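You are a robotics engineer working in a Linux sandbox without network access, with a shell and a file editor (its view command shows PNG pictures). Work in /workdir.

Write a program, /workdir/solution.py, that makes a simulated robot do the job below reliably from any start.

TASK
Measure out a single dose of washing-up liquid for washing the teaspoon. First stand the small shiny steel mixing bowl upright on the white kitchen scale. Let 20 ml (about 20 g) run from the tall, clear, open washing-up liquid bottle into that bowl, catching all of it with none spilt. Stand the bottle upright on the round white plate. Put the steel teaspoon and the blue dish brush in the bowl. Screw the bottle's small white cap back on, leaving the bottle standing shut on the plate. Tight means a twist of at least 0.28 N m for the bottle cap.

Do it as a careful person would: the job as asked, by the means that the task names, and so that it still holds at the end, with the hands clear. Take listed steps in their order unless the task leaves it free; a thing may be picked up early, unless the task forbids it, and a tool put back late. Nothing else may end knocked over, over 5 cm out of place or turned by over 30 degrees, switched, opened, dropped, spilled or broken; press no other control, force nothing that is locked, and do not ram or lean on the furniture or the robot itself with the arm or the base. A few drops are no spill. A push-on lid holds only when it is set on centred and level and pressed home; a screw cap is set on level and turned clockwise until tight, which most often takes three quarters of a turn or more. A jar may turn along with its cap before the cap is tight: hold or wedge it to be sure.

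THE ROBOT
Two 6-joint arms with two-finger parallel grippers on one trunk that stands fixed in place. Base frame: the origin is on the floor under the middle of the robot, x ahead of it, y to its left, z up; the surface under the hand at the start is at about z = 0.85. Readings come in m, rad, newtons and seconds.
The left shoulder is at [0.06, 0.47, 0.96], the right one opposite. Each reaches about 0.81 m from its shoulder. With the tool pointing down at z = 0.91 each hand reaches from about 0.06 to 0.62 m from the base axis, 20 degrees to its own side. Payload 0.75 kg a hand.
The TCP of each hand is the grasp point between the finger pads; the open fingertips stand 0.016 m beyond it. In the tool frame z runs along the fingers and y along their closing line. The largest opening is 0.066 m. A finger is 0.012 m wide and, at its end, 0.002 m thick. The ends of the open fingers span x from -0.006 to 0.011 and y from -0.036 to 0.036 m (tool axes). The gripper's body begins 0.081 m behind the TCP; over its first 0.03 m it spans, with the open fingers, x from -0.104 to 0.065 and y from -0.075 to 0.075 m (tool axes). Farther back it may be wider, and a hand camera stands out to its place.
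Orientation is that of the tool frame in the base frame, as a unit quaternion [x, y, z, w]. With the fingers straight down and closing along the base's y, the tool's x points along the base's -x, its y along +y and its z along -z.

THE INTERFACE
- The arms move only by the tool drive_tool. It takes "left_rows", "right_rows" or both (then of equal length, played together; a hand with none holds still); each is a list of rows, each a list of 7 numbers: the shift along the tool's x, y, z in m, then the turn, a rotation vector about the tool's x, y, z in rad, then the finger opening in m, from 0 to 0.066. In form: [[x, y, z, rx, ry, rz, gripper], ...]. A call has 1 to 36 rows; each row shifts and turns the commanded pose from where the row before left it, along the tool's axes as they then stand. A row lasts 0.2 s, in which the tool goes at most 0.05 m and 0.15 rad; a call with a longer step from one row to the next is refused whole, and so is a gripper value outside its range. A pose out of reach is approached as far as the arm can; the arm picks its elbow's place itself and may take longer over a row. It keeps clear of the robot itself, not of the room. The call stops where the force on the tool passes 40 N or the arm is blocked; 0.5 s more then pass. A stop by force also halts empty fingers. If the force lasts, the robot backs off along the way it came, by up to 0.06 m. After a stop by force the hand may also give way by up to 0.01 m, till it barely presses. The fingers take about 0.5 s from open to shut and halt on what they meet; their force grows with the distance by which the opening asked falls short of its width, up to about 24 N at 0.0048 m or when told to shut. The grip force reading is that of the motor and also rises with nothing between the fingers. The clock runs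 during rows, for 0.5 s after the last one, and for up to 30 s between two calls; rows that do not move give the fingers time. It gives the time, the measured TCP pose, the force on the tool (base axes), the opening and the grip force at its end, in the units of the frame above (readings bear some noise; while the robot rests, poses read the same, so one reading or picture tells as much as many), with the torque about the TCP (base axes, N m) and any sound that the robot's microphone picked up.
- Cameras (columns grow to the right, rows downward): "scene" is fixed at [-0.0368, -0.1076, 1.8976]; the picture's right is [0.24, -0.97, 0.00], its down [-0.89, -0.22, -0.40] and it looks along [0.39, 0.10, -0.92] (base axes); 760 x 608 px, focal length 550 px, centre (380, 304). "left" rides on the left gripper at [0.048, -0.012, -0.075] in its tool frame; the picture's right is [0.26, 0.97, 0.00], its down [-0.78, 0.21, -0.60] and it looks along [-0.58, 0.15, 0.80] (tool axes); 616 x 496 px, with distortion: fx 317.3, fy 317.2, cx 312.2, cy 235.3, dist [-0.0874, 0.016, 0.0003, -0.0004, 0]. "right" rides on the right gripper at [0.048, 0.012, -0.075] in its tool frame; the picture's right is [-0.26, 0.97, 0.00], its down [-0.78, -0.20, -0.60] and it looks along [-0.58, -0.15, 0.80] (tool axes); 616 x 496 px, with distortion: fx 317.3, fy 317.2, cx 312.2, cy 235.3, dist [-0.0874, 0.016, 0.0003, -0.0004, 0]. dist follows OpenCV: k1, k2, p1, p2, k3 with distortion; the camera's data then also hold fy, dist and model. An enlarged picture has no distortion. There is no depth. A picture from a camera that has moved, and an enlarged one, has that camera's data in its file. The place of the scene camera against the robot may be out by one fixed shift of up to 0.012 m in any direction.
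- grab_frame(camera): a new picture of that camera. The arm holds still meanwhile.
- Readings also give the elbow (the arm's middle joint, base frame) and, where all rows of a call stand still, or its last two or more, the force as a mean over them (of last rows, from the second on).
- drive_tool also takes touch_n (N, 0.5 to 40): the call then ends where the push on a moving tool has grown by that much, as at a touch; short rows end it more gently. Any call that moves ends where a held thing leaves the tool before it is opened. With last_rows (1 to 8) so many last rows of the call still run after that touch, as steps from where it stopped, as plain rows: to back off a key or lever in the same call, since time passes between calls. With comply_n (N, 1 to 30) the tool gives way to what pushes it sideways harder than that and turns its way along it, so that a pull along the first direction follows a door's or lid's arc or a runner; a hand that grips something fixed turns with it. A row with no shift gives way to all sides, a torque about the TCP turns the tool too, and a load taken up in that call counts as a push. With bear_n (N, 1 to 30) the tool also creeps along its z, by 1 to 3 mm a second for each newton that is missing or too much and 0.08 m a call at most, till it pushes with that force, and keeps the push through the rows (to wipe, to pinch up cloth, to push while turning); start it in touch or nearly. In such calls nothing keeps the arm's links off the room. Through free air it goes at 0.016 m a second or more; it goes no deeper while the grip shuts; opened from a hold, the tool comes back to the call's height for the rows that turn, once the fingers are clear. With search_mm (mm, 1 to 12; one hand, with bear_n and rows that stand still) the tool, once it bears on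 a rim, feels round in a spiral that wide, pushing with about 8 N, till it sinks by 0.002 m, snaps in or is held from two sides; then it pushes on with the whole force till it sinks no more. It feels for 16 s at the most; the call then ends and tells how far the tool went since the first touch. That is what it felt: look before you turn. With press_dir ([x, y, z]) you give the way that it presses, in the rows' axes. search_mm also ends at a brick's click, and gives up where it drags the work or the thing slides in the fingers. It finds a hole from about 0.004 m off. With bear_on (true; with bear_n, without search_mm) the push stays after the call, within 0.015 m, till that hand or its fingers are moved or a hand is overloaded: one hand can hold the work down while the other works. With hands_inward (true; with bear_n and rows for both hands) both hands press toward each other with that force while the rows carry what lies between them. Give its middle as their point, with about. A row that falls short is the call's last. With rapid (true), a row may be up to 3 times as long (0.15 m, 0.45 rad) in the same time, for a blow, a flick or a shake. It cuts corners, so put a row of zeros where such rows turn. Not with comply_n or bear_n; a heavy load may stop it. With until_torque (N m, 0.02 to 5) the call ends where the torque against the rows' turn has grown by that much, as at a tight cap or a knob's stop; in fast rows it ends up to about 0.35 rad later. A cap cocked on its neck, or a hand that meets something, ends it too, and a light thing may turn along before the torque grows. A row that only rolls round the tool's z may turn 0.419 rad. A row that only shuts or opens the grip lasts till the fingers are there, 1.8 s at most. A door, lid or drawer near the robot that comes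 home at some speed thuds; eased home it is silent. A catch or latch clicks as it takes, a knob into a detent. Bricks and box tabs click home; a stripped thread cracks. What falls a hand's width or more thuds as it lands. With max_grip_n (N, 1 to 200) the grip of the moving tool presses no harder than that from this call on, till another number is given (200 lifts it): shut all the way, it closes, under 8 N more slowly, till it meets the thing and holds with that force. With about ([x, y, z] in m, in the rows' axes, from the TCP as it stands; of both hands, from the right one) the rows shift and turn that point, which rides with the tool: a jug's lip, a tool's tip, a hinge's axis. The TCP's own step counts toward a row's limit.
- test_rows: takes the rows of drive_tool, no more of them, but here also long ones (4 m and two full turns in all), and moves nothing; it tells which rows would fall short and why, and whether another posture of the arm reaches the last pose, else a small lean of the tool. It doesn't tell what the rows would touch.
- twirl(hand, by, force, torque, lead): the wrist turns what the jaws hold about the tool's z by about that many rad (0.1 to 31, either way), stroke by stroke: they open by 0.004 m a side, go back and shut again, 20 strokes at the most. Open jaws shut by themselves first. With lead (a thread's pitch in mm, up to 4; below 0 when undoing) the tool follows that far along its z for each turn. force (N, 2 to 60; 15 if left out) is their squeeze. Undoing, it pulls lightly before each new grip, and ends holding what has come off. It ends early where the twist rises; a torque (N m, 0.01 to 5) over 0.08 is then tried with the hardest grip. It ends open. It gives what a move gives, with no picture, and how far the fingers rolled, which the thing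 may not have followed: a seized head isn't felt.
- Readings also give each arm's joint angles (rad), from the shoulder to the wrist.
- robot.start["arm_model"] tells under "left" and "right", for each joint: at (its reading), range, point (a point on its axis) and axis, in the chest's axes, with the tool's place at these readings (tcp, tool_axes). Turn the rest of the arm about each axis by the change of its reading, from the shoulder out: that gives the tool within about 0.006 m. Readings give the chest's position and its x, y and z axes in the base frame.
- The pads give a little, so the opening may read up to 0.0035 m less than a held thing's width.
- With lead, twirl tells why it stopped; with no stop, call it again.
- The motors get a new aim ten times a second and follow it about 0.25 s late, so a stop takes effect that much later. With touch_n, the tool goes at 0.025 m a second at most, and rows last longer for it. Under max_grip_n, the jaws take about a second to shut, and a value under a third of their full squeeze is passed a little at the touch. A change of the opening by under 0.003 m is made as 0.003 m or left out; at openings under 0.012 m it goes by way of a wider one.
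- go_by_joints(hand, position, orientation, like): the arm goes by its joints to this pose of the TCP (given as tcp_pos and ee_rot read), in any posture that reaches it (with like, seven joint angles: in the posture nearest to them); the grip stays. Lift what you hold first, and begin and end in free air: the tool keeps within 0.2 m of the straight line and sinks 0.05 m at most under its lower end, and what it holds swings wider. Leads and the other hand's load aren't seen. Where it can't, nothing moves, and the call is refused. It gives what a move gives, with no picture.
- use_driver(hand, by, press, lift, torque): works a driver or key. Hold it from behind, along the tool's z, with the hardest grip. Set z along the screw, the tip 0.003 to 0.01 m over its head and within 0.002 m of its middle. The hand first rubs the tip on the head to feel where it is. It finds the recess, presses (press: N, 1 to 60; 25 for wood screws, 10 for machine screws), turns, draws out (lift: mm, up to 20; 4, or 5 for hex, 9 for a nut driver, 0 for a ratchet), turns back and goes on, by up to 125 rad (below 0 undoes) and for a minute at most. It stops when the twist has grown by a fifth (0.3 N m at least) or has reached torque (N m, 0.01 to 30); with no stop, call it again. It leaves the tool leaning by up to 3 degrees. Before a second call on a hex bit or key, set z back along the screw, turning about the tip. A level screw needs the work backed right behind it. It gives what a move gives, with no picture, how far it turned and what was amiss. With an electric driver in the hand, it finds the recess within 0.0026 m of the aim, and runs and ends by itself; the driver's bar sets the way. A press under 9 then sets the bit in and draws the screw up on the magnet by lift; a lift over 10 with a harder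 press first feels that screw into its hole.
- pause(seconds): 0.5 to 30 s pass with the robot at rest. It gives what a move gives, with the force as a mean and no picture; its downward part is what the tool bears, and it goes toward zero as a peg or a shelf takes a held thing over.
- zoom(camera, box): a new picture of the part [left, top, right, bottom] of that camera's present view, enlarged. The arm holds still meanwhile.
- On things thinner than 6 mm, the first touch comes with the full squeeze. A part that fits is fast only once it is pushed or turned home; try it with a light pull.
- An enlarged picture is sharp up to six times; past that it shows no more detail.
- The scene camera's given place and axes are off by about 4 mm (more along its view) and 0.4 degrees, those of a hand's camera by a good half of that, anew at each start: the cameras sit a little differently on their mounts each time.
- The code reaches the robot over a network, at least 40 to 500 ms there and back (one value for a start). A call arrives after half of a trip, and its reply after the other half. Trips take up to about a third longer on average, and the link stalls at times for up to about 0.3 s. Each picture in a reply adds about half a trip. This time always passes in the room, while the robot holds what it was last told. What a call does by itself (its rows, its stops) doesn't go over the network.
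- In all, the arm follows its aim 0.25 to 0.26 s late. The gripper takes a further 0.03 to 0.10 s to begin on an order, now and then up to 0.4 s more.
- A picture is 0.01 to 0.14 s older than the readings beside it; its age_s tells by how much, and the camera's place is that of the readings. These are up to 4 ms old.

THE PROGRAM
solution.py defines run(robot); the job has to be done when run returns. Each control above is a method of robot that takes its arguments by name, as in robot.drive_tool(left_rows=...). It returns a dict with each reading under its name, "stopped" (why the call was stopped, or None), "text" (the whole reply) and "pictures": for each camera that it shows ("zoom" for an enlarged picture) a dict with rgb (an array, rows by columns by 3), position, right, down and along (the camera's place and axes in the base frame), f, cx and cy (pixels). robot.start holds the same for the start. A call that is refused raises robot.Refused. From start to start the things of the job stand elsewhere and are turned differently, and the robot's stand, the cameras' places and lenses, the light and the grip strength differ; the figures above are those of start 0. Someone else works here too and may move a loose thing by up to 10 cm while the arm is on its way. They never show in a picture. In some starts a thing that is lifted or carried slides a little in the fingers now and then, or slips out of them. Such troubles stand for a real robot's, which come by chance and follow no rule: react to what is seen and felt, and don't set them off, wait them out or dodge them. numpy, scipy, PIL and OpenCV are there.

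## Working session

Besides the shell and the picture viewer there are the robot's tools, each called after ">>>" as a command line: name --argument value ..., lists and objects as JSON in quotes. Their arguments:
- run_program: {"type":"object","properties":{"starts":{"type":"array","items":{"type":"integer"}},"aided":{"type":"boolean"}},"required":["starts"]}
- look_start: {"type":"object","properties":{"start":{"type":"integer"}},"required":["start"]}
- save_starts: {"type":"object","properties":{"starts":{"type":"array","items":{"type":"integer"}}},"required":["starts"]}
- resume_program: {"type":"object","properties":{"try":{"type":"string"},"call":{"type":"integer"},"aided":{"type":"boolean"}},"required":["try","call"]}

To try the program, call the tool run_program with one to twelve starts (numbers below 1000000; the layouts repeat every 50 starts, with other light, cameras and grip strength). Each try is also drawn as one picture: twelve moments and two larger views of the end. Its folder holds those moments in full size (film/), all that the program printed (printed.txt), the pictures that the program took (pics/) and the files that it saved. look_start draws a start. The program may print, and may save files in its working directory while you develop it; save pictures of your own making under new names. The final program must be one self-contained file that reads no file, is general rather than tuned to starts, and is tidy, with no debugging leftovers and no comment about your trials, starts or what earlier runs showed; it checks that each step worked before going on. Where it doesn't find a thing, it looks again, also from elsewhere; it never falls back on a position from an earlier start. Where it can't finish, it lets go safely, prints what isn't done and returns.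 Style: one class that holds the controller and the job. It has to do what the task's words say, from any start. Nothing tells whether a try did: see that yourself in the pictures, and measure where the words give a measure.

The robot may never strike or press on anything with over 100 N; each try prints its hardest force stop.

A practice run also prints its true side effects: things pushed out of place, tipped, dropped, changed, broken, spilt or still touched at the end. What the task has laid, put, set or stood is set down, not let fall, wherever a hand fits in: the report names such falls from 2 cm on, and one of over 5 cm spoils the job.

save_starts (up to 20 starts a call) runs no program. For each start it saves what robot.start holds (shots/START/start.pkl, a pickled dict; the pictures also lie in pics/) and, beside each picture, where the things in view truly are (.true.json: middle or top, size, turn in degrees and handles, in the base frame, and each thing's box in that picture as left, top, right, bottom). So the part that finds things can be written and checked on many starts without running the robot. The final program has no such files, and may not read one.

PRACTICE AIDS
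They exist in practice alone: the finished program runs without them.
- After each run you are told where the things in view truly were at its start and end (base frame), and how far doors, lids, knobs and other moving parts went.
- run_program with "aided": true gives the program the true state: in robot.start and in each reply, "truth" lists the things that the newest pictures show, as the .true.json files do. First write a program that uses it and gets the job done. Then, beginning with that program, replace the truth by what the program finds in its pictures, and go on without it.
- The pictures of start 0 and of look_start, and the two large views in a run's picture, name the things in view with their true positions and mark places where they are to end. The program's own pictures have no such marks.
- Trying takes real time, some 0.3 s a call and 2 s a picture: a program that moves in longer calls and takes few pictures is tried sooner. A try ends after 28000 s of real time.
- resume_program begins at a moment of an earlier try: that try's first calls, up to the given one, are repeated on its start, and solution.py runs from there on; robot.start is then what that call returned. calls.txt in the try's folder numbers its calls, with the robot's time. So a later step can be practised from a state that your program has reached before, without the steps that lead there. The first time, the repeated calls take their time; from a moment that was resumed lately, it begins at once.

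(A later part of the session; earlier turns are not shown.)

```bash
cd /workdir && cat src/c_camera.py src/d_edges.py
```

```text
    # ------------------------------------------------------------------ cameras

    def view(self, camera, picture):
        """A picture with its camera's data and the arm's posture."""
        return dict(picture, camera=camera, q=None if camera == "scene" else self.read_joints(camera),
                    position=np.array(picture["position"], float),
                    axes=np.array([picture[name] for name in ("right", "down", "along")], float).T)

    def corrected(self, view, errors=None):
        """The view with its camera where it truly is."""
        errors = self.errors if errors is None else errors
        if view["camera"] == "scene":
            return dict(view, position=view["position"] + errors[3:6], axes=self.turn(errors[:3]) @ view["axes"])
        hand = view["camera"]
        mount = errors[12 + 12 * HANDS.index(hand):][:6]
        point, axes = self.forward(hand, view["q"])
        true_point, true_axes = self.forward(hand, view["q"] + self.zeros(hand, errors))
        return dict(view, position=true_point + true_axes @ (axes.T @ (view["position"] - point) + mount[3:]),
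                    axes=true_axes @ self.turn(mount[:3]) @ axes.T @ view["axes"])

    @staticmethod
    def project(view, points):
        """The pixels at which points show."""
        local = (np.asarray(points) - view["position"]) @ view["axes"]
        x, y = (local[..., k] / np.maximum(local[..., 2], 1e-3) for k in (0, 1))
        if view.get("dist") is not None:
            k1, k2, p1, p2, k3 = view["dist"]
            r = np.minimum(x * x + y * y, 4)
            scale = 1 + r * (k1 + r * (k2 + r * k3))
            x, y = x * scale + 2 * p1 * x * y + p2 * (r + 2 * x * x), y * scale + p1 * (r + 2 * y * y) + 2 * p2 * x * y
        return np.stack([view["cx"] + view["f"] * x, view["cy"] + view.get("fy", view["f"]) * y], -1)

    @staticmethod
    def inside(view, pixels, border=1):
        height, width = view["rgb"].shape[:2]
        return ((pixels > border) & (pixels < [width - 1 - border, height - 1 - border])).all(-1)

    def sample(self, view, points, image=None):
        """The picture's colours at a grid of points, and which of them are in view."""
        pixels = self.project(view, points).astype(np.float32)
        image = view["rgb"] if image is None else image
        return cv2.remap(image, pixels, None, cv2.INTER_LINEAR, borderMode=cv2.BORDER_REPLICATE), self.inside(view, pixels)

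    def grab(self, camera):
        if camera != "scene":
            self.ask("pause", seconds=0.5)
        return self.view(camera, self.ask("grab_frame", camera=camera)["pictures"][camera])

    def enlarge(self, view, point, reach):
        """A new, enlarged picture by the view's camera of all within reach of a point."""
        placed = self.corrected(view)
        size = np.array(view["rgb"].shape[1::-1], float)
        half = reach * view["f"] / max((point - placed["position"]) @ placed["axes"][:, 2], 0.02)
        half = size * np.clip(half / size[1], 1 / 14, 0.49)
        middle = np.clip(self.project(placed, point), half + 1, size - half - 1)
        reply = self.ask("zoom", camera=view["camera"], box=[*(middle - half).tolist(), *(middle + half).tolist()])
        return self.view(view["camera"], reply["pictures"]["zoom"])

    # ------------------------------------------------------------------ calibration by the water marks on the counter

    @staticmethod
    def map_points(rows, columns):
        return np.stack([MAP_CORNER[0] - CELL * rows, MAP_CORNER[1] - CELL * columns, COUNTER + 0.0 * rows], -1)

    def on_counter(self, points, errors=None):
        """Where points of the map, which is drawn with the scene camera as given, truly lie."""
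        errors = self.errors if errors is None else errors
        eye = self.cameras["scene"]["position"] + errors[3:6]
        rays = (points - self.cameras["scene"]["position"]) @ self.turn(errors[:3]).T
        return eye + rays * (COUNTER - eye[2]) / rays[..., 2:]

    def faint_marks(self, view, points):
        """The faint bright marks that the view shows at a grid of points, and where it shows bare counter."""
        image, seen = self.sample(view, points)
        height = view["position"][2] - COUNTER
        seen &= ((points - view["position"]) ** 2).sum(-1) < 0.0035 * height * view["f"]
        grey = image.mean(-1, dtype=np.float32)
        level = np.log(grey + 8)
        marks = cv2.GaussianBlur(level, (0, 0), 1.2) - cv2.GaussianBlur(level, (0, 0), 4)
        other = ~seen | (marks < -0.06) | (marks > 0.16) | (grey < 35)
        bare = cv2.dilate(other.astype(np.uint8), cv2.getStructuringElement(cv2.MORPH_ELLIPSE, (19, 19))) == 0
        return marks * bare, bare

    def draw_map(self):
        """Map the marks on the counter from enlarged pictures of the scene camera."""
        points = self.map_points(*np.indices(MAP_SHAPE))
        self.marks, known = np.zeros(MAP_SHAPE, np.float32), np.zeros(MAP_SHAPE, bool)
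        whole = self.grab("scene")
        tiles = [self.enlarge(whole, np.array([0.5, y, COUNTER]), 0.235) for y in (-0.48, 0.48, -0.16, 0.16)]
        for view in tiles + [whole]:
            marks, bare = self.faint_marks(view, points)
            bare &= self.sample(view, points, self.unhidden(self.corrected(view), "counter", COUNTER * UP))[0] > 0.5
            self.marks[bare & ~known] = marks[bare & ~known]
            known |= bare

    @staticmethod
    def clear_marks(marks, least, share):
        """The cells of a map's marks, the clearest first, that have at least a share of bare counter around them."""
        strength = cv2.GaussianBlur(np.maximum(marks, 0) ** 2, (0, 0), 4)
        peaks = (strength == cv2.dilate(strength, np.ones((17, 17)))) & (strength > least ** 2)
        cells = np.argwhere(peaks & (cv2.blur(np.float32(marks != 0), (23, 23)) > share))
        return cells[np.argsort(-strength[tuple(cells.T)])]

    def match_marks(self, view, reach, most):
        """For the clearest marks in a view: their cells, and how well they fit the map at each shift within reach."""
        marks, _ = self.faint_marks(view, self.on_counter(self.map_points(*np.indices(MAP_SHAPE))))
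        cells, half = self.clear_marks(marks, 0.006, 0.8)[:most], 11
        padded, patches, span = np.pad(self.marks, reach + half), np.pad(marks, half), 2 * (reach + half) + 1
        grain = np.random.default_rng(0).normal(0, 0.002, (span, span)).astype(np.float32)
        fits = [cv2.matchTemplate(padded[i:i + span, j:j + span] + grain, patches[i:i + 2 * half + 1, j:j + 2 * half + 1],
                                  cv2.TM_CCOEFF_NORMED) for i, j in cells]
        return cells, np.array(fits)

    def nudged(self, view, change):
        return dict(view, position=view["position"] + change[3:], axes=self.turn(change[:3]) @ view["axes"])

    def rough_fit(self, view, spread, reach):
        """The turn and shift of a hand's camera that lays most of the marks in its view on marks of the map."""
        cells, fits = self.match_marks(view, reach, 45)
        if len(cells) < 5:
            return None
        widened = np.array([cv2.dilate(fit, np.ones((7, 7))) for fit in fits])
        peaks = np.argwhere((fits == widened) & (fits > 0.55))
        peaks = peaks[np.argsort(-fits[tuple(peaks.T)])[:4 * len(cells)]]
        if len(peaks) < 4:
            return None
        rays = self.map_points(*cells.T) - view["position"]
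        motions = [np.cross(axis, rays) for axis in np.eye(3)] + [axis + 0 * rays for axis in np.eye(3)]
        slopes = np.stack([(m - rays * m[:, 2:] / rays[:, 2:])[:, :2] for m in motions], -1) * spread / CELL
        triples = peaks[np.random.default_rng(0).integers(len(peaks), size=(30000, 3))]
        a, b = slopes[triples[..., 0]].reshape(-1, 6, 6) / 1.5, (reach - triples[..., 1:]).reshape(-1, 6, 1) / 1.5
        guesses = np.linalg.solve(a.transpose(0, 2, 1) @ a + np.eye(6), a.transpose(0, 2, 1) @ b)[..., 0]
        shifts = np.rint(reach - np.einsum("nij,kj->kni", slopes, guesses)).astype(int)
        within = ((shifts >= 0) & (shifts <= 2 * reach)).all(-1)
        shifts = shifts.clip(0, 2 * reach)
        agreement = (widened[np.arange(len(cells)), shifts[..., 0], shifts[..., 1]] - 0.45).clip(0) * within
        return guesses[np.argmax(agreement.sum(1) - 0.02 * (guesses ** 2).sum(1))] * spread

    def register(self, view):
        """Pixels of a hand's picture and the points of the map that they show, or None."""
        placed = self.corrected(view)
        known = sum(sighting[0]["camera"] == view["camera"] for sighting in self.sightings) >= 3
        spread = np.repeat([0.015, 0.004] if known else [0.05, 0.012], 3)
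        change = self.rough_fit(placed, spread, 25 if known else 70)
        if change is None:
            return None
        for reach in (9, 4):
            pixels, cells = [], []
            for cell, fit in zip(*self.match_marks(self.nudged(placed, change), reach, 70)):
                i, j = np.unravel_index(fit.argmax(), fit.shape)
                if fit[i, j] > 0.6 and 0 < min(i, j) and max(i, j) < 2 * reach:
                    fine = [0.5 * (a - c) / (a - 2 * b + c) for a, b, c in (fit[i - 1:i + 2, j], fit[i, j - 1:j + 2])]
                    pixels.append(self.project(self.nudged(placed, change), self.on_counter(self.map_points(*cell))))
                    cells.append(cell + np.add([i, j], fine) - reach)
            if len(cells) < 7:
                return None
            pixels, points = np.array(pixels), self.map_points(*np.transpose(cells))

            def misses(change):
                return self.project(self.nudged(placed, change), self.on_counter(points)) - pixels

            change = least_squares(lambda c: np.r_[2 * misses(c).ravel(), 0.3 * c / spread], change, loss="cauchy",
                                   x_scale=spread).x
        good = np.linalg.norm(misses(change), axis=1) < 1.2
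        return (pixels[good], points[good]) if good.sum() >= max(7, 0.7 * len(good)) else None

    def note_fingertips(self, view):
        """Add up how well the open fingertips' outlines fit a hand's picture at each shift."""
        hand, level = view["camera"], np.log(view["rgb"].mean(-1, dtype=np.float32) + 30)
        shifts = np.mgrid[-22:22.1:0.5, -22:22.1:0.5].reshape(2, -1).T
        mirror, fits = np.array([SIDE[hand], 1]), []
        for outline in TIP_OUTLINES:
            sides = np.diff(outline, axis=0)
            points = (outline[:-1] + np.linspace(0.08, 0.92, 14)[:, None, None] * sides).reshape(-1, 2)
            outward = np.tile(0.8 * sides[:, ::-1] * [1, -1] / np.linalg.norm(sides, axis=1)[:, None], (14, 1))
            centre = np.array([view["cx"], 0])
            out, within = (cv2.remap(level, ((points + step - centre) * mirror + centre + shifts[:, None]).astype(np.float32),
                                     None, cv2.INTER_LINEAR) for step in (outward, -outward))
            fits.append(np.minimum(out - within, 0.8).mean(1))
        total = fits + self.tips.get(hand, {"total": np.zeros(1)})["total"]
        self.tips[hand] = {"total": total, "shifts": shifts[total.argmax(1)], "view": dict(view, rgb=None)}

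    def tip_misses(self, hand, errors):
        """How far the fingertips show from where they would with these errors, in pixels."""
        view, middles = self.tips[hand]["view"], TIP_MIDDLES * [1, SIDE[hand], 1]
        point, axes = self.forward(hand, view["q"])
        true_point, true_axes = self.forward(hand, view["q"] + self.zeros(hand, errors))
        shown = self.project(view, point + middles @ axes.T) + self.tips[hand]["shifts"]
        return (self.project(self.corrected(view, errors), true_point + middles @ true_axes.T) - shown).ravel()

    def mark_misses(self, sighting, errors):
        view, pixels, points = sighting
        return (self.project(self.corrected(view, errors), self.on_counter(points, errors)) - pixels).ravel()

    def learn_from(self, view):
        """Refine the cameras' places and the joints' zeros with a hand's picture. Tells whether it was of use."""
        match = self.register(view)
        if match is None:
            return False
        sightings = self.sightings + [(dict(view, rgb=None), *match)]

        def misses(errors):
            pixels = [self.mark_misses(sighting, errors) for sighting in sightings]
            pixels += [self.tip_misses(hand, errors) for hand in self.tips]
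            return np.r_[1.5 * np.concatenate(pixels), errors / SPREAD]

        errors = least_squares(misses, self.errors, x_scale=SPREAD, loss="soft_l1", f_scale=2, max_nfev=12).x
        if np.abs(self.mark_misses(sightings[-1], errors)).mean() > 0.9 or np.abs(errors / SPREAD).max() > 4.5:
            return False
        self.sightings, self.errors = sightings, errors
        return True

    def foreseen(self, hand, q):
        """The view, without its picture, that a hand's camera has at the true joint angles q."""
        view = self.cameras[hand]
        (point, axes), (to_point, to_axes) = self.forward(hand, view["q"]), self.forward(hand, q - self.zeros(hand))
        return dict(view, q=q - self.zeros(hand), axes=to_axes @ axes.T @ view["axes"],
                    position=to_point + to_axes @ axes.T @ (view["position"] - point))

    def telling(self, sighting):
        """What a sighting tells about the errors, as an information matrix in units of their spread."""
        here = self.mark_misses(sighting, self.errors)
        slopes = np.array([self.mark_misses(sighting, self.errors + 0.01 * step) - here for step in np.diag(SPREAD)]) / 0.01
        return slopes @ slopes.T / (0.1 + 0.01 * len(here))

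    def stations(self, hand):
        """Postures in free air from which a hand's camera has many marks in view, with what each would tell."""
        marks, found = self.map_points(*self.clear_marks(self.marks, 0.011, 0.97).T), []
        draws = np.random.default_rng(0).uniform([0.24, 0.05, 1.05, -1.8, 0.7, -2.2], [0.56, 0.55, 1.25, 0.4, 1.7, 2.2], (1500, 6))
        for x, y, z, azimuth, pitch, roll in draws:
            for q in self.postures(hand, np.array([x, y * SIDE[hand], z]), self.tool(azimuth * SIDE[hand], pitch, roll), 0.15):
                view = self.foreseen(hand, q)
                pixels, rays = self.project(view, marks), marks - view["position"]
                far = np.linalg.norm(rays, axis=1)
                between_fingers = np.abs(pixels[:, 0] - view["cx"]) < 30 + 0.25 * pixels[:, 1]
                seen = self.inside(view, pixels, 15) & (between_fingers | (pixels[:, 1] < 135))
                seen &= (far < 0.52) & (rays[:, 0] > -0.2 * far)
                if q[2] > 0.9 and abs(q[3]) < 1.4 and q[4] > 0.3 and seen.sum() > 5 and self.clearance(hand, [q]) > 0.04:
                    found.append((seen.sum(), q, (view, pixels[seen], marks[seen])))
        found.sort(key=lambda station: -station[0])
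        return [(q, self.telling(sighting)) for _, q, sighting in found[:80]]

    def calibrate(self, hand):
        """Look at the counter from the most telling postures until four pictures have fitted the map."""
        self.note_fingertips(self.grab(hand))
        stations, used = self.stations(hand), 0
        for _ in range(min(10, len(stations))):
            known = sum(map(self.telling, self.sightings), np.eye(len(SPREAD)))
            gains = [np.linalg.slogdet(known + tells)[1] - 0.7 * np.abs(q - self.joints(hand)).max() for q, tells in stations]
            self.travel(hand, stations.pop(int(np.argmax(gains)))[0])
            view = self.grab(hand)
            self.note_fingertips(view)
            used += self.learn_from(view)
            if used == 4:
                break
        if used < 2:
            raise RuntimeError(f"the {hand} camera's place can't be found")

    # ------------------------------------------------------------------ matching shapes to pictures

    @staticmethod
    def refine(corners, step):
        """Points along a line through the corners, at most a step apart."""
        corners = np.asarray(corners, float)
        counts = (np.linalg.norm(np.diff(corners, axis=0), axis=1) / step).astype(int) + 1
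        return np.vstack([np.linspace(a, b, n, endpoint=False) for a, b, n in zip(corners, corners[1:], counts)] + [corners[-1]])

    def shape(self, name):
        """A thing's sharp edges as points and tangents, and its body as a grid of points with the normals between them."""
        if name not in self.shapes:
            around = np.linspace(0, 2 * np.pi, 91)
            lines = [np.c_[x + r * np.cos(around), y + r * np.sin(around), z + 0 * around] for x, y, z, r in RINGS.get(name, [])]
            lines += [np.multiply(outline, [1, side, 1]) for outline in OUTLINES.get(name, []) for side in (-1, 1)]
            lines = [self.refine(line, 0.001) for line in lines] or [np.zeros((1, 3))]
            points = np.vstack([(line[1:] + line[:-1]) / 2 for line in lines])
            tangents = np.vstack([np.diff(line, axis=0) for line in lines])
            z, a, b = self.refine(BODIES.get(name, np.zeros((1, 3))), 0.003).T[..., None]
            grid = np.stack([a * np.cos(around), b * np.sin(around), z + 0 * around], -1)
            normals = np.cross(grid[:-1, 1:] - grid[1:, :-1], grid[1:, 1:] - grid[:-1, :-1])
            normals = normals / np.linalg.norm(normals, axis=2, keepdims=True)
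            self.shapes[name] = points, tangents, grid, np.concatenate([normals, normals[:, :1]], 1)
        return self.shapes[name]

    def edges(self, name, eye):
        """Points on the edges that a thing shows to an eye, and the edges' directions there, all in the thing's frame."""
        points, tangents, grid, normals = self.shape(name)
        facing = np.einsum("ijk,ijk->ij", normals, eye - grid[:-1])
        for di, dj in ((1, 0), (0, 1)):
            i, j = np.nonzero(facing[di:, dj:] * facing[:len(facing) - di, :facing.shape[1] - dj] < 0)
            share = (facing[i, j] / (facing[i, j] - facing[i + di, j + dj]))[:, None]
            rim = grid[i + di, j + dj]
            points = np.vstack([points, rim])
            tangents = np.vstack([tangents, np.cross((1 - share) * normals[i, j] + share * normals[i + di, j + dj], eye - rim)])
        return points, tangents / np.linalg.norm(tangents, axis=1, keepdims=True)

    def hiding(self, view, name, point):
        """Groups of balls that may hide a thing at a point from a view: the things that stand higher, the arms and their loads."""
        for other in set(BALLS) & set(self.obstacles) - {name}:
            posts = self.obstacles[other]
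            yield posts[posts[:, 3] > point[2] + 0.002][:, [0, 1, 3, 2]] + [0, 0, 0, 0.007]
        for hand in HANDS:
            load, body = np.split(self.body(hand, self.joints(hand)), [len(self.load[hand])])
            if self.holds(hand) != name:
                yield from (load, body[0:6:2] * [1, 1, 1, 1.15], body[1:6:2] * [1, 1, 1, 1.15])
            if hand != view["camera"]:
                yield from (body[6:12], body[12:], np.array([body[-1], [*SHOULDER[hand], 0.05]]))

    def unhidden(self, view, name, point):
        """For each pixel of a true view: 1 if a thing at a point could show in it, else 0."""
        mask = np.ones(view["rgb"].shape[:2], np.float32)
        circle = np.array([self.heading(angle)[:2] for angle in np.arange(16) * np.pi / 8])
        for balls in self.hiding(view, name, point):
            depths = (balls[:, :3] - view["position"]) @ view["axes"][:, 2]
            balls, depths = balls[depths > 1.5 * balls[:, 3]], depths[depths > 1.5 * balls[:, 3]]
            rims = self.project(view, balls[:, :3])[:, None] + (view["f"] * balls[:, 3] / depths)[:, None, None] * circle
            if len(rims):
                cv2.fillConvexPoly(mask, cv2.convexHull(rims.clip(-9999, 9999).reshape(-1, 2).round().astype(np.int32)), 0)
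        return mask

    def edge_view(self, view, name, point, grain, doubt=0.15):
        """The true view, shrunk to pixels of about grain at a point, with each pixel's edge and whether it isn't hidden.

        An edge is the unit vector at twice its angle, times its clearness. A thing's hidden edges count against it by doubt."""
        view = self.corrected(view)
        shrink = min(np.linalg.norm(point - view["position"]) / (view["f"] * grain), 1)
        small = cv2.resize(view["rgb"].astype(np.float32), None, fx=shrink, fy=shrink, interpolation=cv2.INTER_AREA)
        view = dict(view, rgb=small, f=view["f"] * shrink, fy=view.get("fy", view["f"]) * shrink,
                    cx=(view["cx"] + 0.5) * shrink - 0.5, cy=(view["cy"] + 0.5) * shrink - 0.5)
        level = cv2.GaussianBlur(np.log(small + 20), (0, 0), 0.6)
        if name == "brush":
            level = 0.3 * (level[..., 2] - level[..., 0] - 0.25).clip(0)
        x, y = (np.atleast_3d(cv2.Scharr(level, -1, *order)) / 32 for order in ((1, 0), (0, 1)))
        cosine, sine, power = (cv2.GaussianBlur(part.mean(-1), (0, 0), 0.7) for part in (x * x - y * y, 2 * x * y, x * x + y * y))
        usual = 0.6 * power + cv2.GaussianBlur(power, (0, 0), 3) + 0.006 ** 2
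        edges = np.dstack([cosine / usual, sine / usual, np.ones_like(usual)])
        return dict(view, doubt=doubt, edges=edges * self.unhidden(view, name, point)[..., None])

    def fits(self, name, view, place, shifts):
        """How well a thing's edges lie on those of an edge view, at each of the shifts (x, y) from a place.

        The edges that run in a thing's main direction count for less, or any straight line would fit."""
        turn = self.about_z(place[3])
        points, tangents = self.edges(name, (view["position"] - place[:3]) @ turn)
        points = place[:3] + points @ turn.T
        pixels = self.project(view, points)
        kept = np.unique(np.rint(pixels / 3) @ [1, 1e4], return_index=True)[1]
        kept = kept[self.inside(view, pixels[kept], -0.3 * len(view["rgb"]))]
        if len(kept) < 12:
            return np.zeros(len(shifts))
        points, pixels = points[kept], pixels[kept]
        along, forth, aside = (self.project(view, points + 1e-3 * way) - pixels for way in (tangents[kept] @ turn.T, *np.eye(3)[:2]))
        places = np.c_[np.ones(len(shifts)), 1e3 * shifts].astype(np.float32) @ np.float32([pixels, forth, aside]).reshape(3, -1)
        found = cv2.remap(view["edges"], places.reshape(len(shifts), -1, 2), None, cv2.INTER_LINEAR)
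        angle = 2 * np.arctan2(along[:, 0], -along[:, 1])
        ways = np.c_[np.cos(angle), np.sin(angle)]
        weights = np.zeros((len(kept), 3, 2), np.float32)
        weights[:, :2, 0] = ways - 0.6 * ways.mean(0)
        weights[:, 2, 1] = (weights[:, :2, 0] * ways).sum(1)
        agreeing, seen = (found.reshape(len(shifts), -1) @ weights.reshape(-1, 2)).T
        return agreeing / (seen + view["doubt"] * (weights[:, 2, 1].sum() - seen) + 4)

    def match(self, name, view, near, reach, swing, step, expected=None):
        """The fit and the place of the best match on a grid of places within reach of one and turned by up to swing.

        Where the view leaves it open, the place keeps to the one expected."""
        ticks = np.arange(-np.ceil(reach / step), np.ceil(reach / step) + 1) * step
        shifts = np.stack(np.meshgrid(ticks, ticks), -1).reshape(-1, 2)
        swing, lever = min(swing, PERIODS[name] / 2), FRAMES[name][2]
        best = (-np.inf, near)
        shapes = (name, "upturned spoon") if name == "spoon" and name in self.taken_at else (name,)
        for shape, turn in itertools.product(shapes, np.linspace(-swing, swing, 2 * round(swing * lever / step) + 1)):
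            fits = self.fits(shape, view, near + [0, 0, 0, turn], shifts)
            if expected is not None:
                off = near + [0, 0, 0, turn] - expected
                fits -= 0.06 * np.log1p((((off[:2] + shifts) ** 2).sum(1) + (0.05 * off[3]) ** 2) / 0.006 ** 2)
            if fits.max() > best[0]:
                best = fits.max(), near + [*shifts[fits.argmax()], 0, turn]
        return best
```

```bash
cd /workdir && cat src/d_finding.py src/e_handling.py
```

```text
    # ------------------------------------------------------------------ finding the things

    def floor(self, name, point):
        """The height on which a thing stands at a point."""
        for thing, under, reach, height in (("bowl", "scale", 0.08, PAN_HEIGHT), ("bottle", "plate", 0.06, PLATE_FLOOR),
                                            ("cap", "bottle", 0.025, BOTTLE_HEIGHT - CAP_DEPTH)):
            if name == thing and under in self.obstacles and self.apart(point, self.found[under]) < reach:
                return self.found[under][2] + height
        return COUNTER

    def spot(self, place, offset):
        """A point given in the frame of a thing at a place (x, y, z, turn)."""
        return place[:3] + np.asarray(offset) @ self.about_z(place[3]).T

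    def cap_on(self):
        return "cap" in self.found and self.found["cap"][2] > COUNTER

    def note(self, name, place):
        balls = np.array(BALLS[name])
        x, y, z = self.spot(place, balls[:, :3]).T
        self.found[name], self.obstacles[name] = place, np.c_[x, y, balls[:, 3], z + balls[:, 3]]
        if name == "bottle" and self.cap_on():
            self.note("cap", place + [0, 0, BOTTLE_HEIGHT - CAP_DEPTH, 0])
        return place

    def locate(self, name, view, near, doubt=0.15):
        """The fit and the place of a thing near a rough place, in a view or, from afar, in an enlarged one."""
        middle, frame, lever = FRAMES[name]
        place = np.r_[near[:2], self.floor(name, near), near[3]]
        centre, expected = place[:3] + middle * UP, place
        if np.linalg.norm(centre - view["position"]) > 0.001 * view["f"]:
            view, expected = self.enlarge(view, centre, frame), None
        coarse, fine = (0.001, 0.0005) if name == "spoon" else (0.0015, 0.0006)
        rough, sharp = (self.edge_view(view, name, centre, grain, doubt) for grain in (coarse, fine))
        matches = []
        for turn in np.arange(0, 180, 30) * DEG if name == "bottle" and expected is None else [0]:
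            first = self.match(name, rough, place + [0, 0, 0, turn], 0.016, 0.3, 0.8 * coarse, expected)[1]
            matches.append(self.match(name, sharp, first, 1.5 * coarse, 1.5 * coarse / max(lever, 0.001), 0.8 * fine, expected))
        return max(matches, key=lambda match: match[0] + 0.025 * (match is matches[0]))

    def search(self, name, camera):
        """The fit and the place of the best match for a thing anywhere on the counter, in a new picture.

        The back of the counter is cluttered, so the likely places at its front are looked at first."""
        view, swing = self.grab(camera), 0.1 if name == "scale" else np.pi
        edges = self.edge_view(view, name, np.array([0.48, view["position"][1], COUNTER + FRAMES[name][0]]), GRAINS[name], 1)
        front = self.found["scale"][0] + FRONT_EDGE if "scale" in self.found else 0.3
        tiles = itertools.product(front + np.arange(0.033, 0.42, 0.066), np.arange(-0.69, 0.56, 0.066))
        likely = [self.match(name, edges, np.array([*tile, COUNTER, 0]), 0.033, swing, 1.5 * GRAINS[name])
                  for tile in tiles if camera == "scene" or self.apart(tile, view["position"]) < 0.45]
        best = (-np.inf, None)
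        for _, place in sorted(likely, key=lambda match: 0.25 * match[1][0] - match[0])[:7]:
            match = self.locate(name, view, place, 0.5 if name in ("spoon", "bottle") else 0.15)
            best = max(best, match, key=lambda match: match[0])
            if best[0] > CERTAIN[name] + 0.08:
                break
        return best

    def lookouts(self, hand, aim):
        """Poses from which a hand's camera has a wide, free view of the counter around a point."""
        for swing, pitch, far in itertools.product((0, -0.5, 0.5), (90, 75, 60, 45), (0.38, 0.3)):
            axes = self.tool(self.bearing(aim - SHOULDER[hand]) + swing, pitch * DEG)
            yield abs(swing) + 0.01 * (90 - pitch) - 4 * (far - 0.38), [(aim - axes @ [-0.04, 0, far], axes)]

    def looks(self, name, cameras):
        """One look for a thing after another: where it was, all over the counter, with the free arms aside, from their hands."""
        for camera in cameras if name in self.found else ():
            fit, place = self.locate(name, self.cameras[camera] if camera == "scene" else self.grab(camera), self.found[name])
            yield fit + EXPECTED, place
        yield self.search(name, "scene")
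        hands = [hand for hand in HANDS if self.grip[hand] > 0]
        for hand in hands:
            self.park(hand)
        fit, guess = self.search(name, "scene")
        yield fit, guess
        last = self.found.get(name, self.found.get("bottle", guess))[:2]
        aims = sorted(itertools.product((0.36, 0.56), (-0.55, -0.25, 0.05, 0.35)), key=lambda aim: self.apart(aim, last))
        for aim in [guess] * int(fit + EXPECTED > CERTAIN[name]) + [last] + aims[:4] if hands and self.sightings else ():
            aim = self.at_height(aim, COUNTER)
            hand = min(hands, key=lambda hand: self.apart(aim, SHOULDER[hand]))
            if self.can(hand, self.lookouts(hand, aim)):
                self.travel(hand, self.choose(hand, self.lookouts(hand, aim))[0])
                match = self.search(name, hand)
                self.park(hand)
                yield match

    def find(self, name, cameras=("scene",)):
        """The place (x, y, z, turn) of a thing as it is seen now."""
        for fit, place in self.looks(name, cameras):
            if fit > CERTAIN[name]:
                return self.note(name, place)
        raise RuntimeError(f"the {name} isn't to be seen")

    def known(self, name):
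        """The place at which a thing was last seen or left."""
        return self.found[name] if name in self.found else self.find(name)

    def find_held_cap(self):
        """Where the middle of the cap's lower edge lies in the frame of the right tool. The cap may have slid or swung."""
        view = self.grab("right")
        point, axes = self.pose("right")
        edges = self.edge_view(view, "cap", point, 0.0004)
        across, best = np.arange(-0.012, 0.0121, 0.0003), (0.3, None)
        for depth, swing in itertools.product(np.arange(0.012, 0.034, 0.0005), np.arange(-16, 17, 2) * DEG):
            turn = axes @ self.about_y(swing) * [1, -1, -1]
            from_cap = dict(edges, position=(edges["position"] - point - depth * axes[:, 2]) @ turn, axes=turn.T @ edges["axes"])
            fits = self.fits("cap", from_cap, np.zeros(4), np.c_[across, 0 * across])
            if fits.max() > best[0]:
                best = fits.max(), np.array([across[fits.argmax()], 0, depth])
        if best[1] is None:
            raise RuntimeError("the cap doesn't sit straight in the hand")
        return best[1]

    def find_mouth(self, rough, axes):
        """Hold the cap beside the bottle's mouth at two places, and find the neck's faint rings in both of the hand's pictures."""
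        ticks = np.arange(-0.012, 0.0121, 0.0003)
        shifts, fits = np.stack(np.meshgrid(ticks, ticks), -1).reshape(-1, 2), 0
        for side in (-0.012, 0.012):
            self.move("right", (rough + 0.018 * UP - axes @ (self.held["right"][1] + [0.03, side, 0]), axes))
            view = self.enlarge(self.grab("right"), rough, 0.04)
            fits += self.fits("mouth", self.edge_view(view, "mouth", rough + 0.01 * UP, 0.0004), np.r_[rough, 0], shifts) / 2
        if fits.max() < 0.25:
            raise RuntimeError("the bottle's mouth isn't to be seen")
        return rough + [*shifts[fits.argmax()], 0]

    def read_display(self, view):
        """The number on the scale's display in an enlarged picture, or None."""
        rows, columns = np.mgrid[-130:130, -220:220] * 0.0002
        points = self.spot(self.found["scale"], DISPLAY + np.stack([-rows, -columns, 0 * rows], -1))
        grey = self.sample(self.corrected(view), points)[0].mean(-1)
        _, labels, boxes, _ = cv2.connectedComponentsWithStats((grey < 0.42 * np.median(grey)).astype(np.uint8))
        number = ""
        for label in np.argsort(boxes[:, 0]):
            x, y, width, height, _ = boxes[label]
            if 50 < height < 85 and 30 < width < 65 and abs(y + height / 2 - 130) < 60:
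                ink = cv2.resize(np.float32(labels[y:y + height, x:x + width] == label), (5, 8), interpolation=cv2.INTER_AREA)
                misfits = np.sqrt(((DIGITS - ink.ravel()) ** 2).mean(1))
                number += str(misfits.argmin()) if misfits.min() < 0.2 else "?"
        return int(number[:-1]) if number[:-1].isdigit() else None

    def weigh(self, view, last=None):
        """What the scale shows once it has come to rest, read with the camera of a view."""
        for _ in range(8):
            weight = self.read_display(self.enlarge(view, self.spot(self.found["scale"], DISPLAY), 0.04))
            if weight is not None and weight == last:
                return weight
            last = weight
            self.ask("pause", seconds=2)
        raise RuntimeError("the scale can't be read")

    # ------------------------------------------------------------------ taking and putting

    def tip_depth(self, axes, opening):
        """How far the lowest corner of the fingertips lies under the TCP."""
        corners = np.array([[x, side * (opening / 2 + 0.002), 0.016] for x in (-0.006, 0.011) for side in (-1, 1)])
        return -(corners @ axes[2]).min()

    def approach(self, hand, name, plans, touch=(), suits=None):
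        """Bring the hand to the start of the best plan for a thing, and make sure of the thing's place. Gives the plan's poses."""
        cameras = ("scene", hand) if name == "bottle" or hand in self.held else (hand, "scene")
        for _ in range(4):
            planned = self.known(name)
            q, poses = self.choose(hand, plans(planned), (name, "counter", *touch), suits)
            self.travel(hand, q)
            seen = self.find(name, cameras)
            turned = self.wrap(seen[3] - planned[3], PERIODS[name])
            if name == "bottle" and abs(turned) < 0.55:  # Its outline hardly shows so small a turn.
                turned = 0
            if self.apart(seen, planned) < 0.008 and abs(turned) < 0.12:
                self.note(name, np.r_[seen[:3], planned[3] + turned])
                if np.abs(self.joints(hand) - q).max() > 0.15:
                    self.travel(hand, q)
                turn = self.about_z(turned)
                return [(seen[:3] + turn @ (point - planned[:3]), turn @ axes) for point, axes in poses]
        raise RuntimeError(f"the {name} doesn't stay where it is seen")

    def approach_open(self, hand, name, grips, opening=OPEN, suits=None):
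        self.grip[hand] = opening
        return self.approach(hand, name, grips, suits=suits)

    def check_grip(self, hand, name):
        if not GAPS[name][0] < self.gap(hand) < GAPS[name][1]:
            raise RuntimeError(f"the {name} isn't held")

    def grasp(self, hand, name):
        self.fingers(hand, 0)
        self.check_grip(hand, name)

    def lift(self, hand, name, height):
        """Shut the fingers on a thing and raise it. The bottle tapers, so they close if it slides down."""
        self.taken_at[name] = point, axes = self.pose(hand)
        self.grasp(hand, name)
        place, balls, gap = self.found[name], np.array(BALLS[name]), self.gap(hand)
        self.held[hand] = name, axes.T @ (place[:3] - point), axes.T @ self.about_z(place[3])
        self.load[hand] = np.c_[(self.spot(place, balls[:, :3]) - point) @ axes, balls[:, 3]]
        del self.obstacles[name]
        self.move(hand, (point + height * UP, axes), free=False)
        self.check_grip(hand, name)
        if name == "bottle" and self.gap(hand) < gap - 0.00065:
            raise RuntimeError("the bottle has slid in the fingers")

    def holding_at(self, hand, point, yaw):
        """The tool's pose that has the held thing standing at a point, turned by yaw."""
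        _, offset, turn = self.held[hand]
        axes = self.about_z(yaw) @ turn.T
        return point - axes @ offset, axes

    def part_with(self, hand):
        """Stop counting the held thing as part of the hand, and note where it is left."""
        name, offset, turn = self.held.pop(hand)
        point, axes = self.pose(hand)
        point, self.load[hand] = point + axes @ offset, np.zeros((0, 4))
        self.note(name, np.r_[point[:2], self.floor(name, point), self.bearing(axes @ turn[:, 0])])

    def let_go(self, hand, wider, *shifts):
        """Open the fingers wider and take the hand away by the first of the shifts that is free, or else by the freest."""
        if hand in self.held:
            self.part_with(hand)
        self.fingers(hand, self.gap(hand) + wider)
        point, axes = self.pose(hand)
        paths = [path for path in (self.trace(hand, [(point + shift, axes)], step=0.012) for shift in shifts) if path]
        rooms = [self.clearances(hand, path, [*self.found, "counter"]).clip(None, 0.01).mean() for path in paths]
        if paths:
            self.follow(hand, paths[np.argmax(rooms - 0.001 * np.arange(len(paths)))], free=False)

    def put_back(self, hand):
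        """Set the held thing down where it was taken. It may hang lower in the fingers than it did."""
        point, axes = self.taken_at[self.holds(hand)]
        options = [(-10 * above, [(point + above * UP, axes), (point, axes)]) for above in (0.075, 0.05)]
        q, ((over, _), _) = self.choose(hand, options, ["counter"])
        self.travel(hand, q)
        self.lower(hand, point, axes, over[2] - point[2], 0.004)

    def clear(self, hand):
        """After a mishap: put back or let go of what a hand holds, and take the hand away."""
        if hand in self.held:
            self.fingers(hand, 0)
            if self.gap(hand) > 0.001:
                self.put_back(hand)
        if self.grip[hand] == 0 or self.clearance(hand, [self.joints(hand)]) < 0.02:
            back = -self.pose(hand)[1][:, 2]
            self.let_go(hand, 0.03, 0.085 * back, 0.045 * back, 0.06 * UP, 0.02 * UP)
        self.grip[hand] = OPEN
        self.park(hand)
```

```bash
cd /workdir && sed -n 1,260p src/f_job.py
```

```text
    # ------------------------------------------------------------------ the steps of the job

    def survey(self):
        """Find the things and calibrate the cameras and the arms."""
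        for hand in HANDS:
            self.park(hand)
        scale = self.find("scale")
        self.obstacles["rest"] = [(*self.spot(scale, [x, y, 0])[:2], radius, COUNTER + height) for x, y, radius, height in TAKEN]
        for name in ("bowl", "plate", "bottle"):
            self.find(name)
        self.draw_map()
        for hand in HANDS:
            self.calibrate(hand)
            self.park(hand)
        for name in ("scale", "bowl", "plate", "bottle", "brush", "spoon", "cap"):
            with contextlib.suppress(RuntimeError):
                self.find(name)

    def bowl_on_scale(self):
        return self.apart(self.find("bowl"), self.found["scale"]) < 0.035

    def stand_bowl(self):
        """Take the bowl by its rim and stand it on the scale, unless it stands there."""
        def grips(bowl):
            toward = self.bearing(SHOULDER["left"] - bowl[:3])
            carried = self.about_z(self.bearing(SHOULDER["left"] - scale[:3]) - toward)
            for swing, lean, roll in itertools.product(np.arange(-60, 61, 15) * DEG, np.arange(-30, 31, 10) * DEG, (-90 * DEG, 90 * DEG)):
                axes = self.tool(toward + swing + np.pi, 78 * DEG, roll) @ self.about_y(lean)
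                rim = 0.099 * self.heading(toward + swing) + 0.09 * UP
                stretch = np.linalg.norm(scale[:3] + 0.05 * UP + carried @ (rim - HAND * axes[:, 2]) - SHOULDER["left"])
                yield (0.3 * abs(swing) + 0.5 * abs(lean) + 20 * max(stretch - 0.57, 0),
                       [(bowl[:3] + rim - 0.06 * axes[:, 2], axes), (bowl[:3] + rim, axes)])

        def settings():
            for aside, yaw in itertools.product((0, 0.008, 0.016), np.arange(-60, 61, 10) * DEG):
                point, axes = self.holding_at("left", self.spot(scale, [0, aside, PAN_HEIGHT]), self.found["bowl"][3] + yaw)
                yield 25 * aside + 0.2 * abs(yaw), [(point + 0.035 * UP, axes), (point, axes)]

        if self.bowl_on_scale():
            return
        scale = self.find("scale")
        self.move("left", *self.approach_open("left", "bowl", grips, 0.05), within=0.002)
        self.lift("left", "bowl", 0.055)
        over, (point, axes) = self.choose("left", settings(), ["scale"], from_here=True)[1]
        self.move("left", over, step=0.015)
        self.check_grip("left", "bowl")
        self.lower("left", point, axes, 0.018, 0.001)
        self.let_go("left", 0.035, -0.06 * axes[:, 2])
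        self.park("left")
        if not self.bowl_on_scale():
            raise RuntimeError("the bowl isn't on the scale")

    def approach_bowl(self, hand, plans, touch=()):
        poses = self.approach(hand, "bowl", plans, touch)
        if self.found["bowl"][2] == COUNTER:
            raise RuntimeError("the bowl has left the scale")
        return poses

    def work_place(self):
        """The nearest place for the plate at which the left hand reaches the bottle and the right one its neck."""
        plate, scale = self.found["plate"][:3], self.found["scale"]
        places = plate + np.array([[x, y, 0] for x in np.arange(-0.2, 0.051, 0.005) for y in np.arange(-0.1, 0.3, 0.005)])
        left, right = (np.linalg.norm((places - SHOULDER[hand])[:, :2], axis=1) for hand in HANDS)
        faults = (left - 0.785).clip(0) + (right - 0.4).clip(0) + (scale[0] + FRONT_EDGE + 0.05 - places[:, 0]).clip(0)
        for name in set(self.found) & set(self.obstacles) - {"plate"}:
            if self.apart(self.found[name], plate) > 0.06:
                posts = np.array(self.obstacles[name])
                room = (np.linalg.norm(places[:, None, :2] - posts[:, :2], axis=2) - posts[:, 2]).min(1)
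                faults += 2 * (PLATE_RADIUS + 0.01 - room).clip(0)
        return places[np.argmin(np.linalg.norm(places - plate, axis=1) + 10 * faults)]

    def slide_plate(self, target):
        """Push the plate, with the bottle on it, to a place with the two fingertips of the right hand."""
        def pushes(plate):
            toward = self.bearing(target - plate[:3])
            for pitch, roll in itertools.product((90, 82, 75, 68, 60, 52), (0, np.pi)):
                axes = self.tool(toward, pitch * DEG, roll)
                behind = (0.006 + self.tip_depth(axes, OPEN)) * UP - (0.102 + 0.01 * np.cos(pitch * DEG)) * self.heading(toward)
                start = plate[:3] + behind - 0.015 * self.heading(toward)
                yield 0.02 * (90 - pitch), [(start + 0.05 * UP, axes), (start, axes), (plate[:3] + behind, axes)]

        *way_down, (point, axes) = self.approach_open("right", "plate", pushes)
        way = target - self.found["plate"][:3]
        if self.plate_home is None:
            self.plate_home = self.found["plate"][:3]
        self.move("right", *way_down, within=0.003)
        self.move("right", (point + way, axes), step=0.005, free=False)
        for name in ("plate", "bottle") if self.found["bottle"][2] > COUNTER else ("plate",):
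            self.note(name, self.found[name] + [*way, 0])
        back = -0.02 * self.heading(self.bearing(way))
        self.move("right", (point + way + back, axes), (point + way + back + 0.05 * UP, axes))
        self.park("right")

    def drag_plate(self, target):
        """Draw the empty plate to a place with the two fingertips of the right hand in its well."""
        def grips(plate):
            toward = self.bearing(target - plate[:3])
            point = plate[:3] + 0.04 * self.heading(toward) + (PLATE_FLOOR + 0.018) * UP
            for roll in (0, np.pi):
                axes = self.tool(toward, np.pi / 2, roll)
                yield 0, [(point + 0.058 * UP, axes), (point, axes)]

        _, (point, axes) = self.approach_open("right", "plate", grips)
        way = target - self.found["plate"][:3]
        if self.plate_home is None:
            self.plate_home = self.found["plate"][:3]
        self.lower("right", point, axes, 0.012, 0.01)
        way += 0.012 * self.heading(self.bearing(way))
        self.move("right", (point - 0.008 * UP, axes), (point - 0.008 * UP + way, axes), step=0.005, free=False)
        self.note("plate", np.r_[target, 0])
        self.move("right", (point + 0.06 * UP + way, axes), free=False)
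        self.park("right")

    def bring_plate_near(self):
        """Slide the plate to where both hands reach a bottle on it, if it stands too far off."""
        for _ in range(3):
            if self.apart(self.find("plate"), self.work_place()) < 0.016:
                break
            (self.slide_plate if self.found["bottle"][2] > COUNTER else self.drag_plate)(self.work_place())

    def return_plate(self):
        """Slide the plate back to where it stood."""
        for _ in range(3):
            if self.plate_home is None or self.apart(self.find("plate"), self.plate_home) < 0.025:
                return
            self.find("bottle")
            self.slide_plate(self.plate_home)
        raise RuntimeError("the plate isn't back in its place")

    def cap_grips(self, cap, pitches=(90,)):
        toward = self.bearing(cap[:3] - SHOULDER["right"])
        for pitch, swing in itertools.product(pitches, np.array([0, -20, 20, -45, 45, -90, 90]) * DEG):
            axes = self.tool(toward + swing, pitch * DEG)
            point = cap[:3] + (0.005 + self.tip_depth(axes, 0.033)) * UP
            point -= (point[2] - cap[2] - 0.014) * np.tan((90 - pitch) * DEG) * self.heading(toward + swing)
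            yield 0.02 * (90 - pitch) + 0.2 * abs(swing), [(point + 0.055 * UP, axes), (point, axes)]

    def handy(self, point):
        """Whether the right hand can take the cap from above at a point while the bottle stands on the plate."""
        plate, shoulder = self.found["plate"][:3], SHOULDER["right"]
        swing = self.wrap(self.bearing(point - shoulder) - self.bearing(plate - shoulder))
        return 0.3 < self.apart(point, shoulder) < 0.54 and swing < -0.33 and self.apart(point, plate) > 0.145

    def lay_cap_ready(self):
        """Move the cap to the nearest handy place."""
        def settings():
            cap, scale = self.found["cap"], self.found["scale"]
            for x, y in itertools.product(np.arange(FRONT_EDGE + 0.06, FREE_DEPTH, 0.02), np.arange(-0.85, -0.25, 0.02)):
                target = self.spot(scale, [x, y, 0])
                if self.handy(target) and all(self.apart(target, post) > post[2] + 0.08 for post in self.obstacles["rest"]):
                    swing = self.bearing(target - SHOULDER["right"]) - self.bearing(cap[:3] - SHOULDER["right"])
                    point, axes = self.holding_at("right", target, cap[3] + swing)
                    yield 5 * self.apart(target, cap), [(point + 0.05 * UP, axes), (point, axes)]

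        self.move("right", *self.approach_open("right", "cap", lambda cap: self.cap_grips(cap, (90, 80, 70, 60, 50))), within=0.0015)
        self.lift("right", "cap", 0.05)
        over, (point, axes) = self.choose("right", settings(), ["counter"], from_here=True)[1]
        self.move("right", over, step=0.02)
        self.check_grip("right", "cap")
        self.lower("right", point, axes, 0.014, 0.003)
        self.let_go("right", 0.035, 0.055 * UP)
        self.find("cap", ("right", "scene"))
        self.park("right")

    def prepare(self):
        """Make room for the work with two hands before the bottle stands in the way."""
        self.bring_plate_near()
        if not self.handy(self.known("cap")[:3]):
            self.lay_cap_ready()

    @staticmethod
    def wrist_up(q):
        """Whether the wrist is bent the way that leaves its roll free for pouring."""
        return q[4] < 0

    def turn_bottle(self):
        """Turn the standing bottle's length toward the right arm. Its neck is oval and falls in line with the fingers."""
        def grips(bottle):
            neck = bottle[:3] + (BOTTLE_HEIGHT - 0.009) * UP
            angle = self.wrap(self.bearing(neck - SHOULDER["right"]) - bottle[3], np.pi)
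            for end, askew, short, pitch in itertools.product((0, np.pi), *np.radians([(0, 20, 40, 55), (0, 10, 25, 45), (0, 10, 20, 30)])):
                first, last = (self.tool(bottle[3] + end + np.sign(angle) * turn, pitch) for turn in (askew, abs(angle) - short))
                if askew <= abs(angle) - short > 0.2:
                    yield (0.6 * askew + 3 * short + pitch,
                           [(neck - 0.07 * first[:, 2], first), (neck, first), (neck, last), (neck - 0.07 * last[:, 2], last)])

        ready, first, last, clear = self.approach_open("right", "bottle", grips, suits=self.wrist_up)
        self.move("right", ready, first, within=0.003)
        self.grasp("right", "neck")
        self.move("right", last, step=0.006, free=False)
        self.note("bottle", np.r_[self.found["bottle"][:3], self.bearing(last[1][:, 2])])
        self.let_go("right", OPEN, clear[0] - last[0])
        self.park("right")

    def take_bottle(self):
        """Take the bottle across its narrow side, having turned it first if that can't be reached."""
        def grips(bottle):
            for azimuth, height in itertools.product(bottle[3] + np.array([0, np.pi]), (0.15, 0.165)):
                axes = self.tool(azimuth, 0)
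                point = bottle[:3] + height * UP + 0.004 * axes[:, 2]
                yield 20 * (height - 0.15), [(point - 0.095 * axes[:, 2], axes), (point, axes), (point + 0.06 * UP, axes)]

        self.grip["right"] = OPEN
        for _ in range(3):
            if self.can("right", grips(self.find("bottle")), ["bottle"], self.wrist_up):
                break
            self.turn_bottle()
        self.move("right", *self.approach("right", "bottle", grips, suits=self.wrist_up)[:2], within=0.002)
        self.lift("right", "bottle", 0.06)

    def watch_scale(self):
        """Point the left hand's camera at the display."""
        def stations():
            for side in (38, 25, 50, 10):
                toward = self.found["scale"][3] - side * DEG
                point = self.spot(self.found["scale"], DISPLAY) - 0.164 * self.heading(toward) + 0.16 * UP
                yield 0.01 * abs(side - 38), [(point, self.tool(toward, 80 * DEG))]

        self.grip["left"] = OPEN
        self.travel("left", self.choose("left", stations())[0])
        return self.grab("left")

    def pour(self, view, tilt):
        """Dip the tilted bottle again and again, as far as gives a few grams each time, until the scale shows the dose."""
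        level, weight = self.joints("right")[5] + tilt, self.weigh(view)
        tilt, running = tilt + 12 * DEG, False
        while weight < self.empty_weight + DOSE and tilt < 117 * DEG:
            self.check_grip("right", "bottle")
            dip, rest = (np.r_[self.joints("right")[:5], level - angle] for angle in (tilt, tilt - 7 * DEG))
            self.follow("right", self.sweep(self.joints("right"), dip, 0.09) + [dip] * 2 + [rest] * 4, free=False)
            gained = self.weigh(view, None if running else weight) - weight
            if gained < -5:
                raise RuntimeError("the bowl has left the scale")
            weight += gained
            flow = max(gained, 0) + (3 if gained > 0 and not running else 0)
            wanted = np.clip((self.empty_weight + DOSE - weight) / 2.2, 1, 3.5)
            tilt += DEG * (0.6 * (wanted ** 0.67 - flow ** 0.67) + 0.04 * gained)
            running |= gained > 0

    def dose(self):
        """Tip the bottle over the bowl while the left hand's camera reads the scale."""
        def pourings(bowl):
            length = BOTTLE_HEIGHT - self.held["right"][1][0]
            for azimuth in np.arange(-10, 61, 5) * DEG:
                point = bowl[:3] - (length + 0.025) * self.heading(azimuth + np.pi / 2) + 0.185 * UP
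                poses = [(point + 0.01 * UP, self.tool(azimuth, 0))] + [(point, self.tool(azimuth, 0, -tilt * DEG)) for tilt in (70, 118)]
                yield abs(azimuth - 15 * DEG), poses

        self.stand_bowl()
        self.take_bottle()
        upright, tipped, _ = self.approach_bowl("right", pourings)
        view = self.watch_scale()
        if self.empty_weight is None:
            self.empty_weight = self.weigh(view)
        self.move("right", tipped, step=0.02, within=0.003)
        try:
            self.pour(view, 70 * DEG)
        finally:
            self.move("right", tipped, step=0.02, free=False)
```

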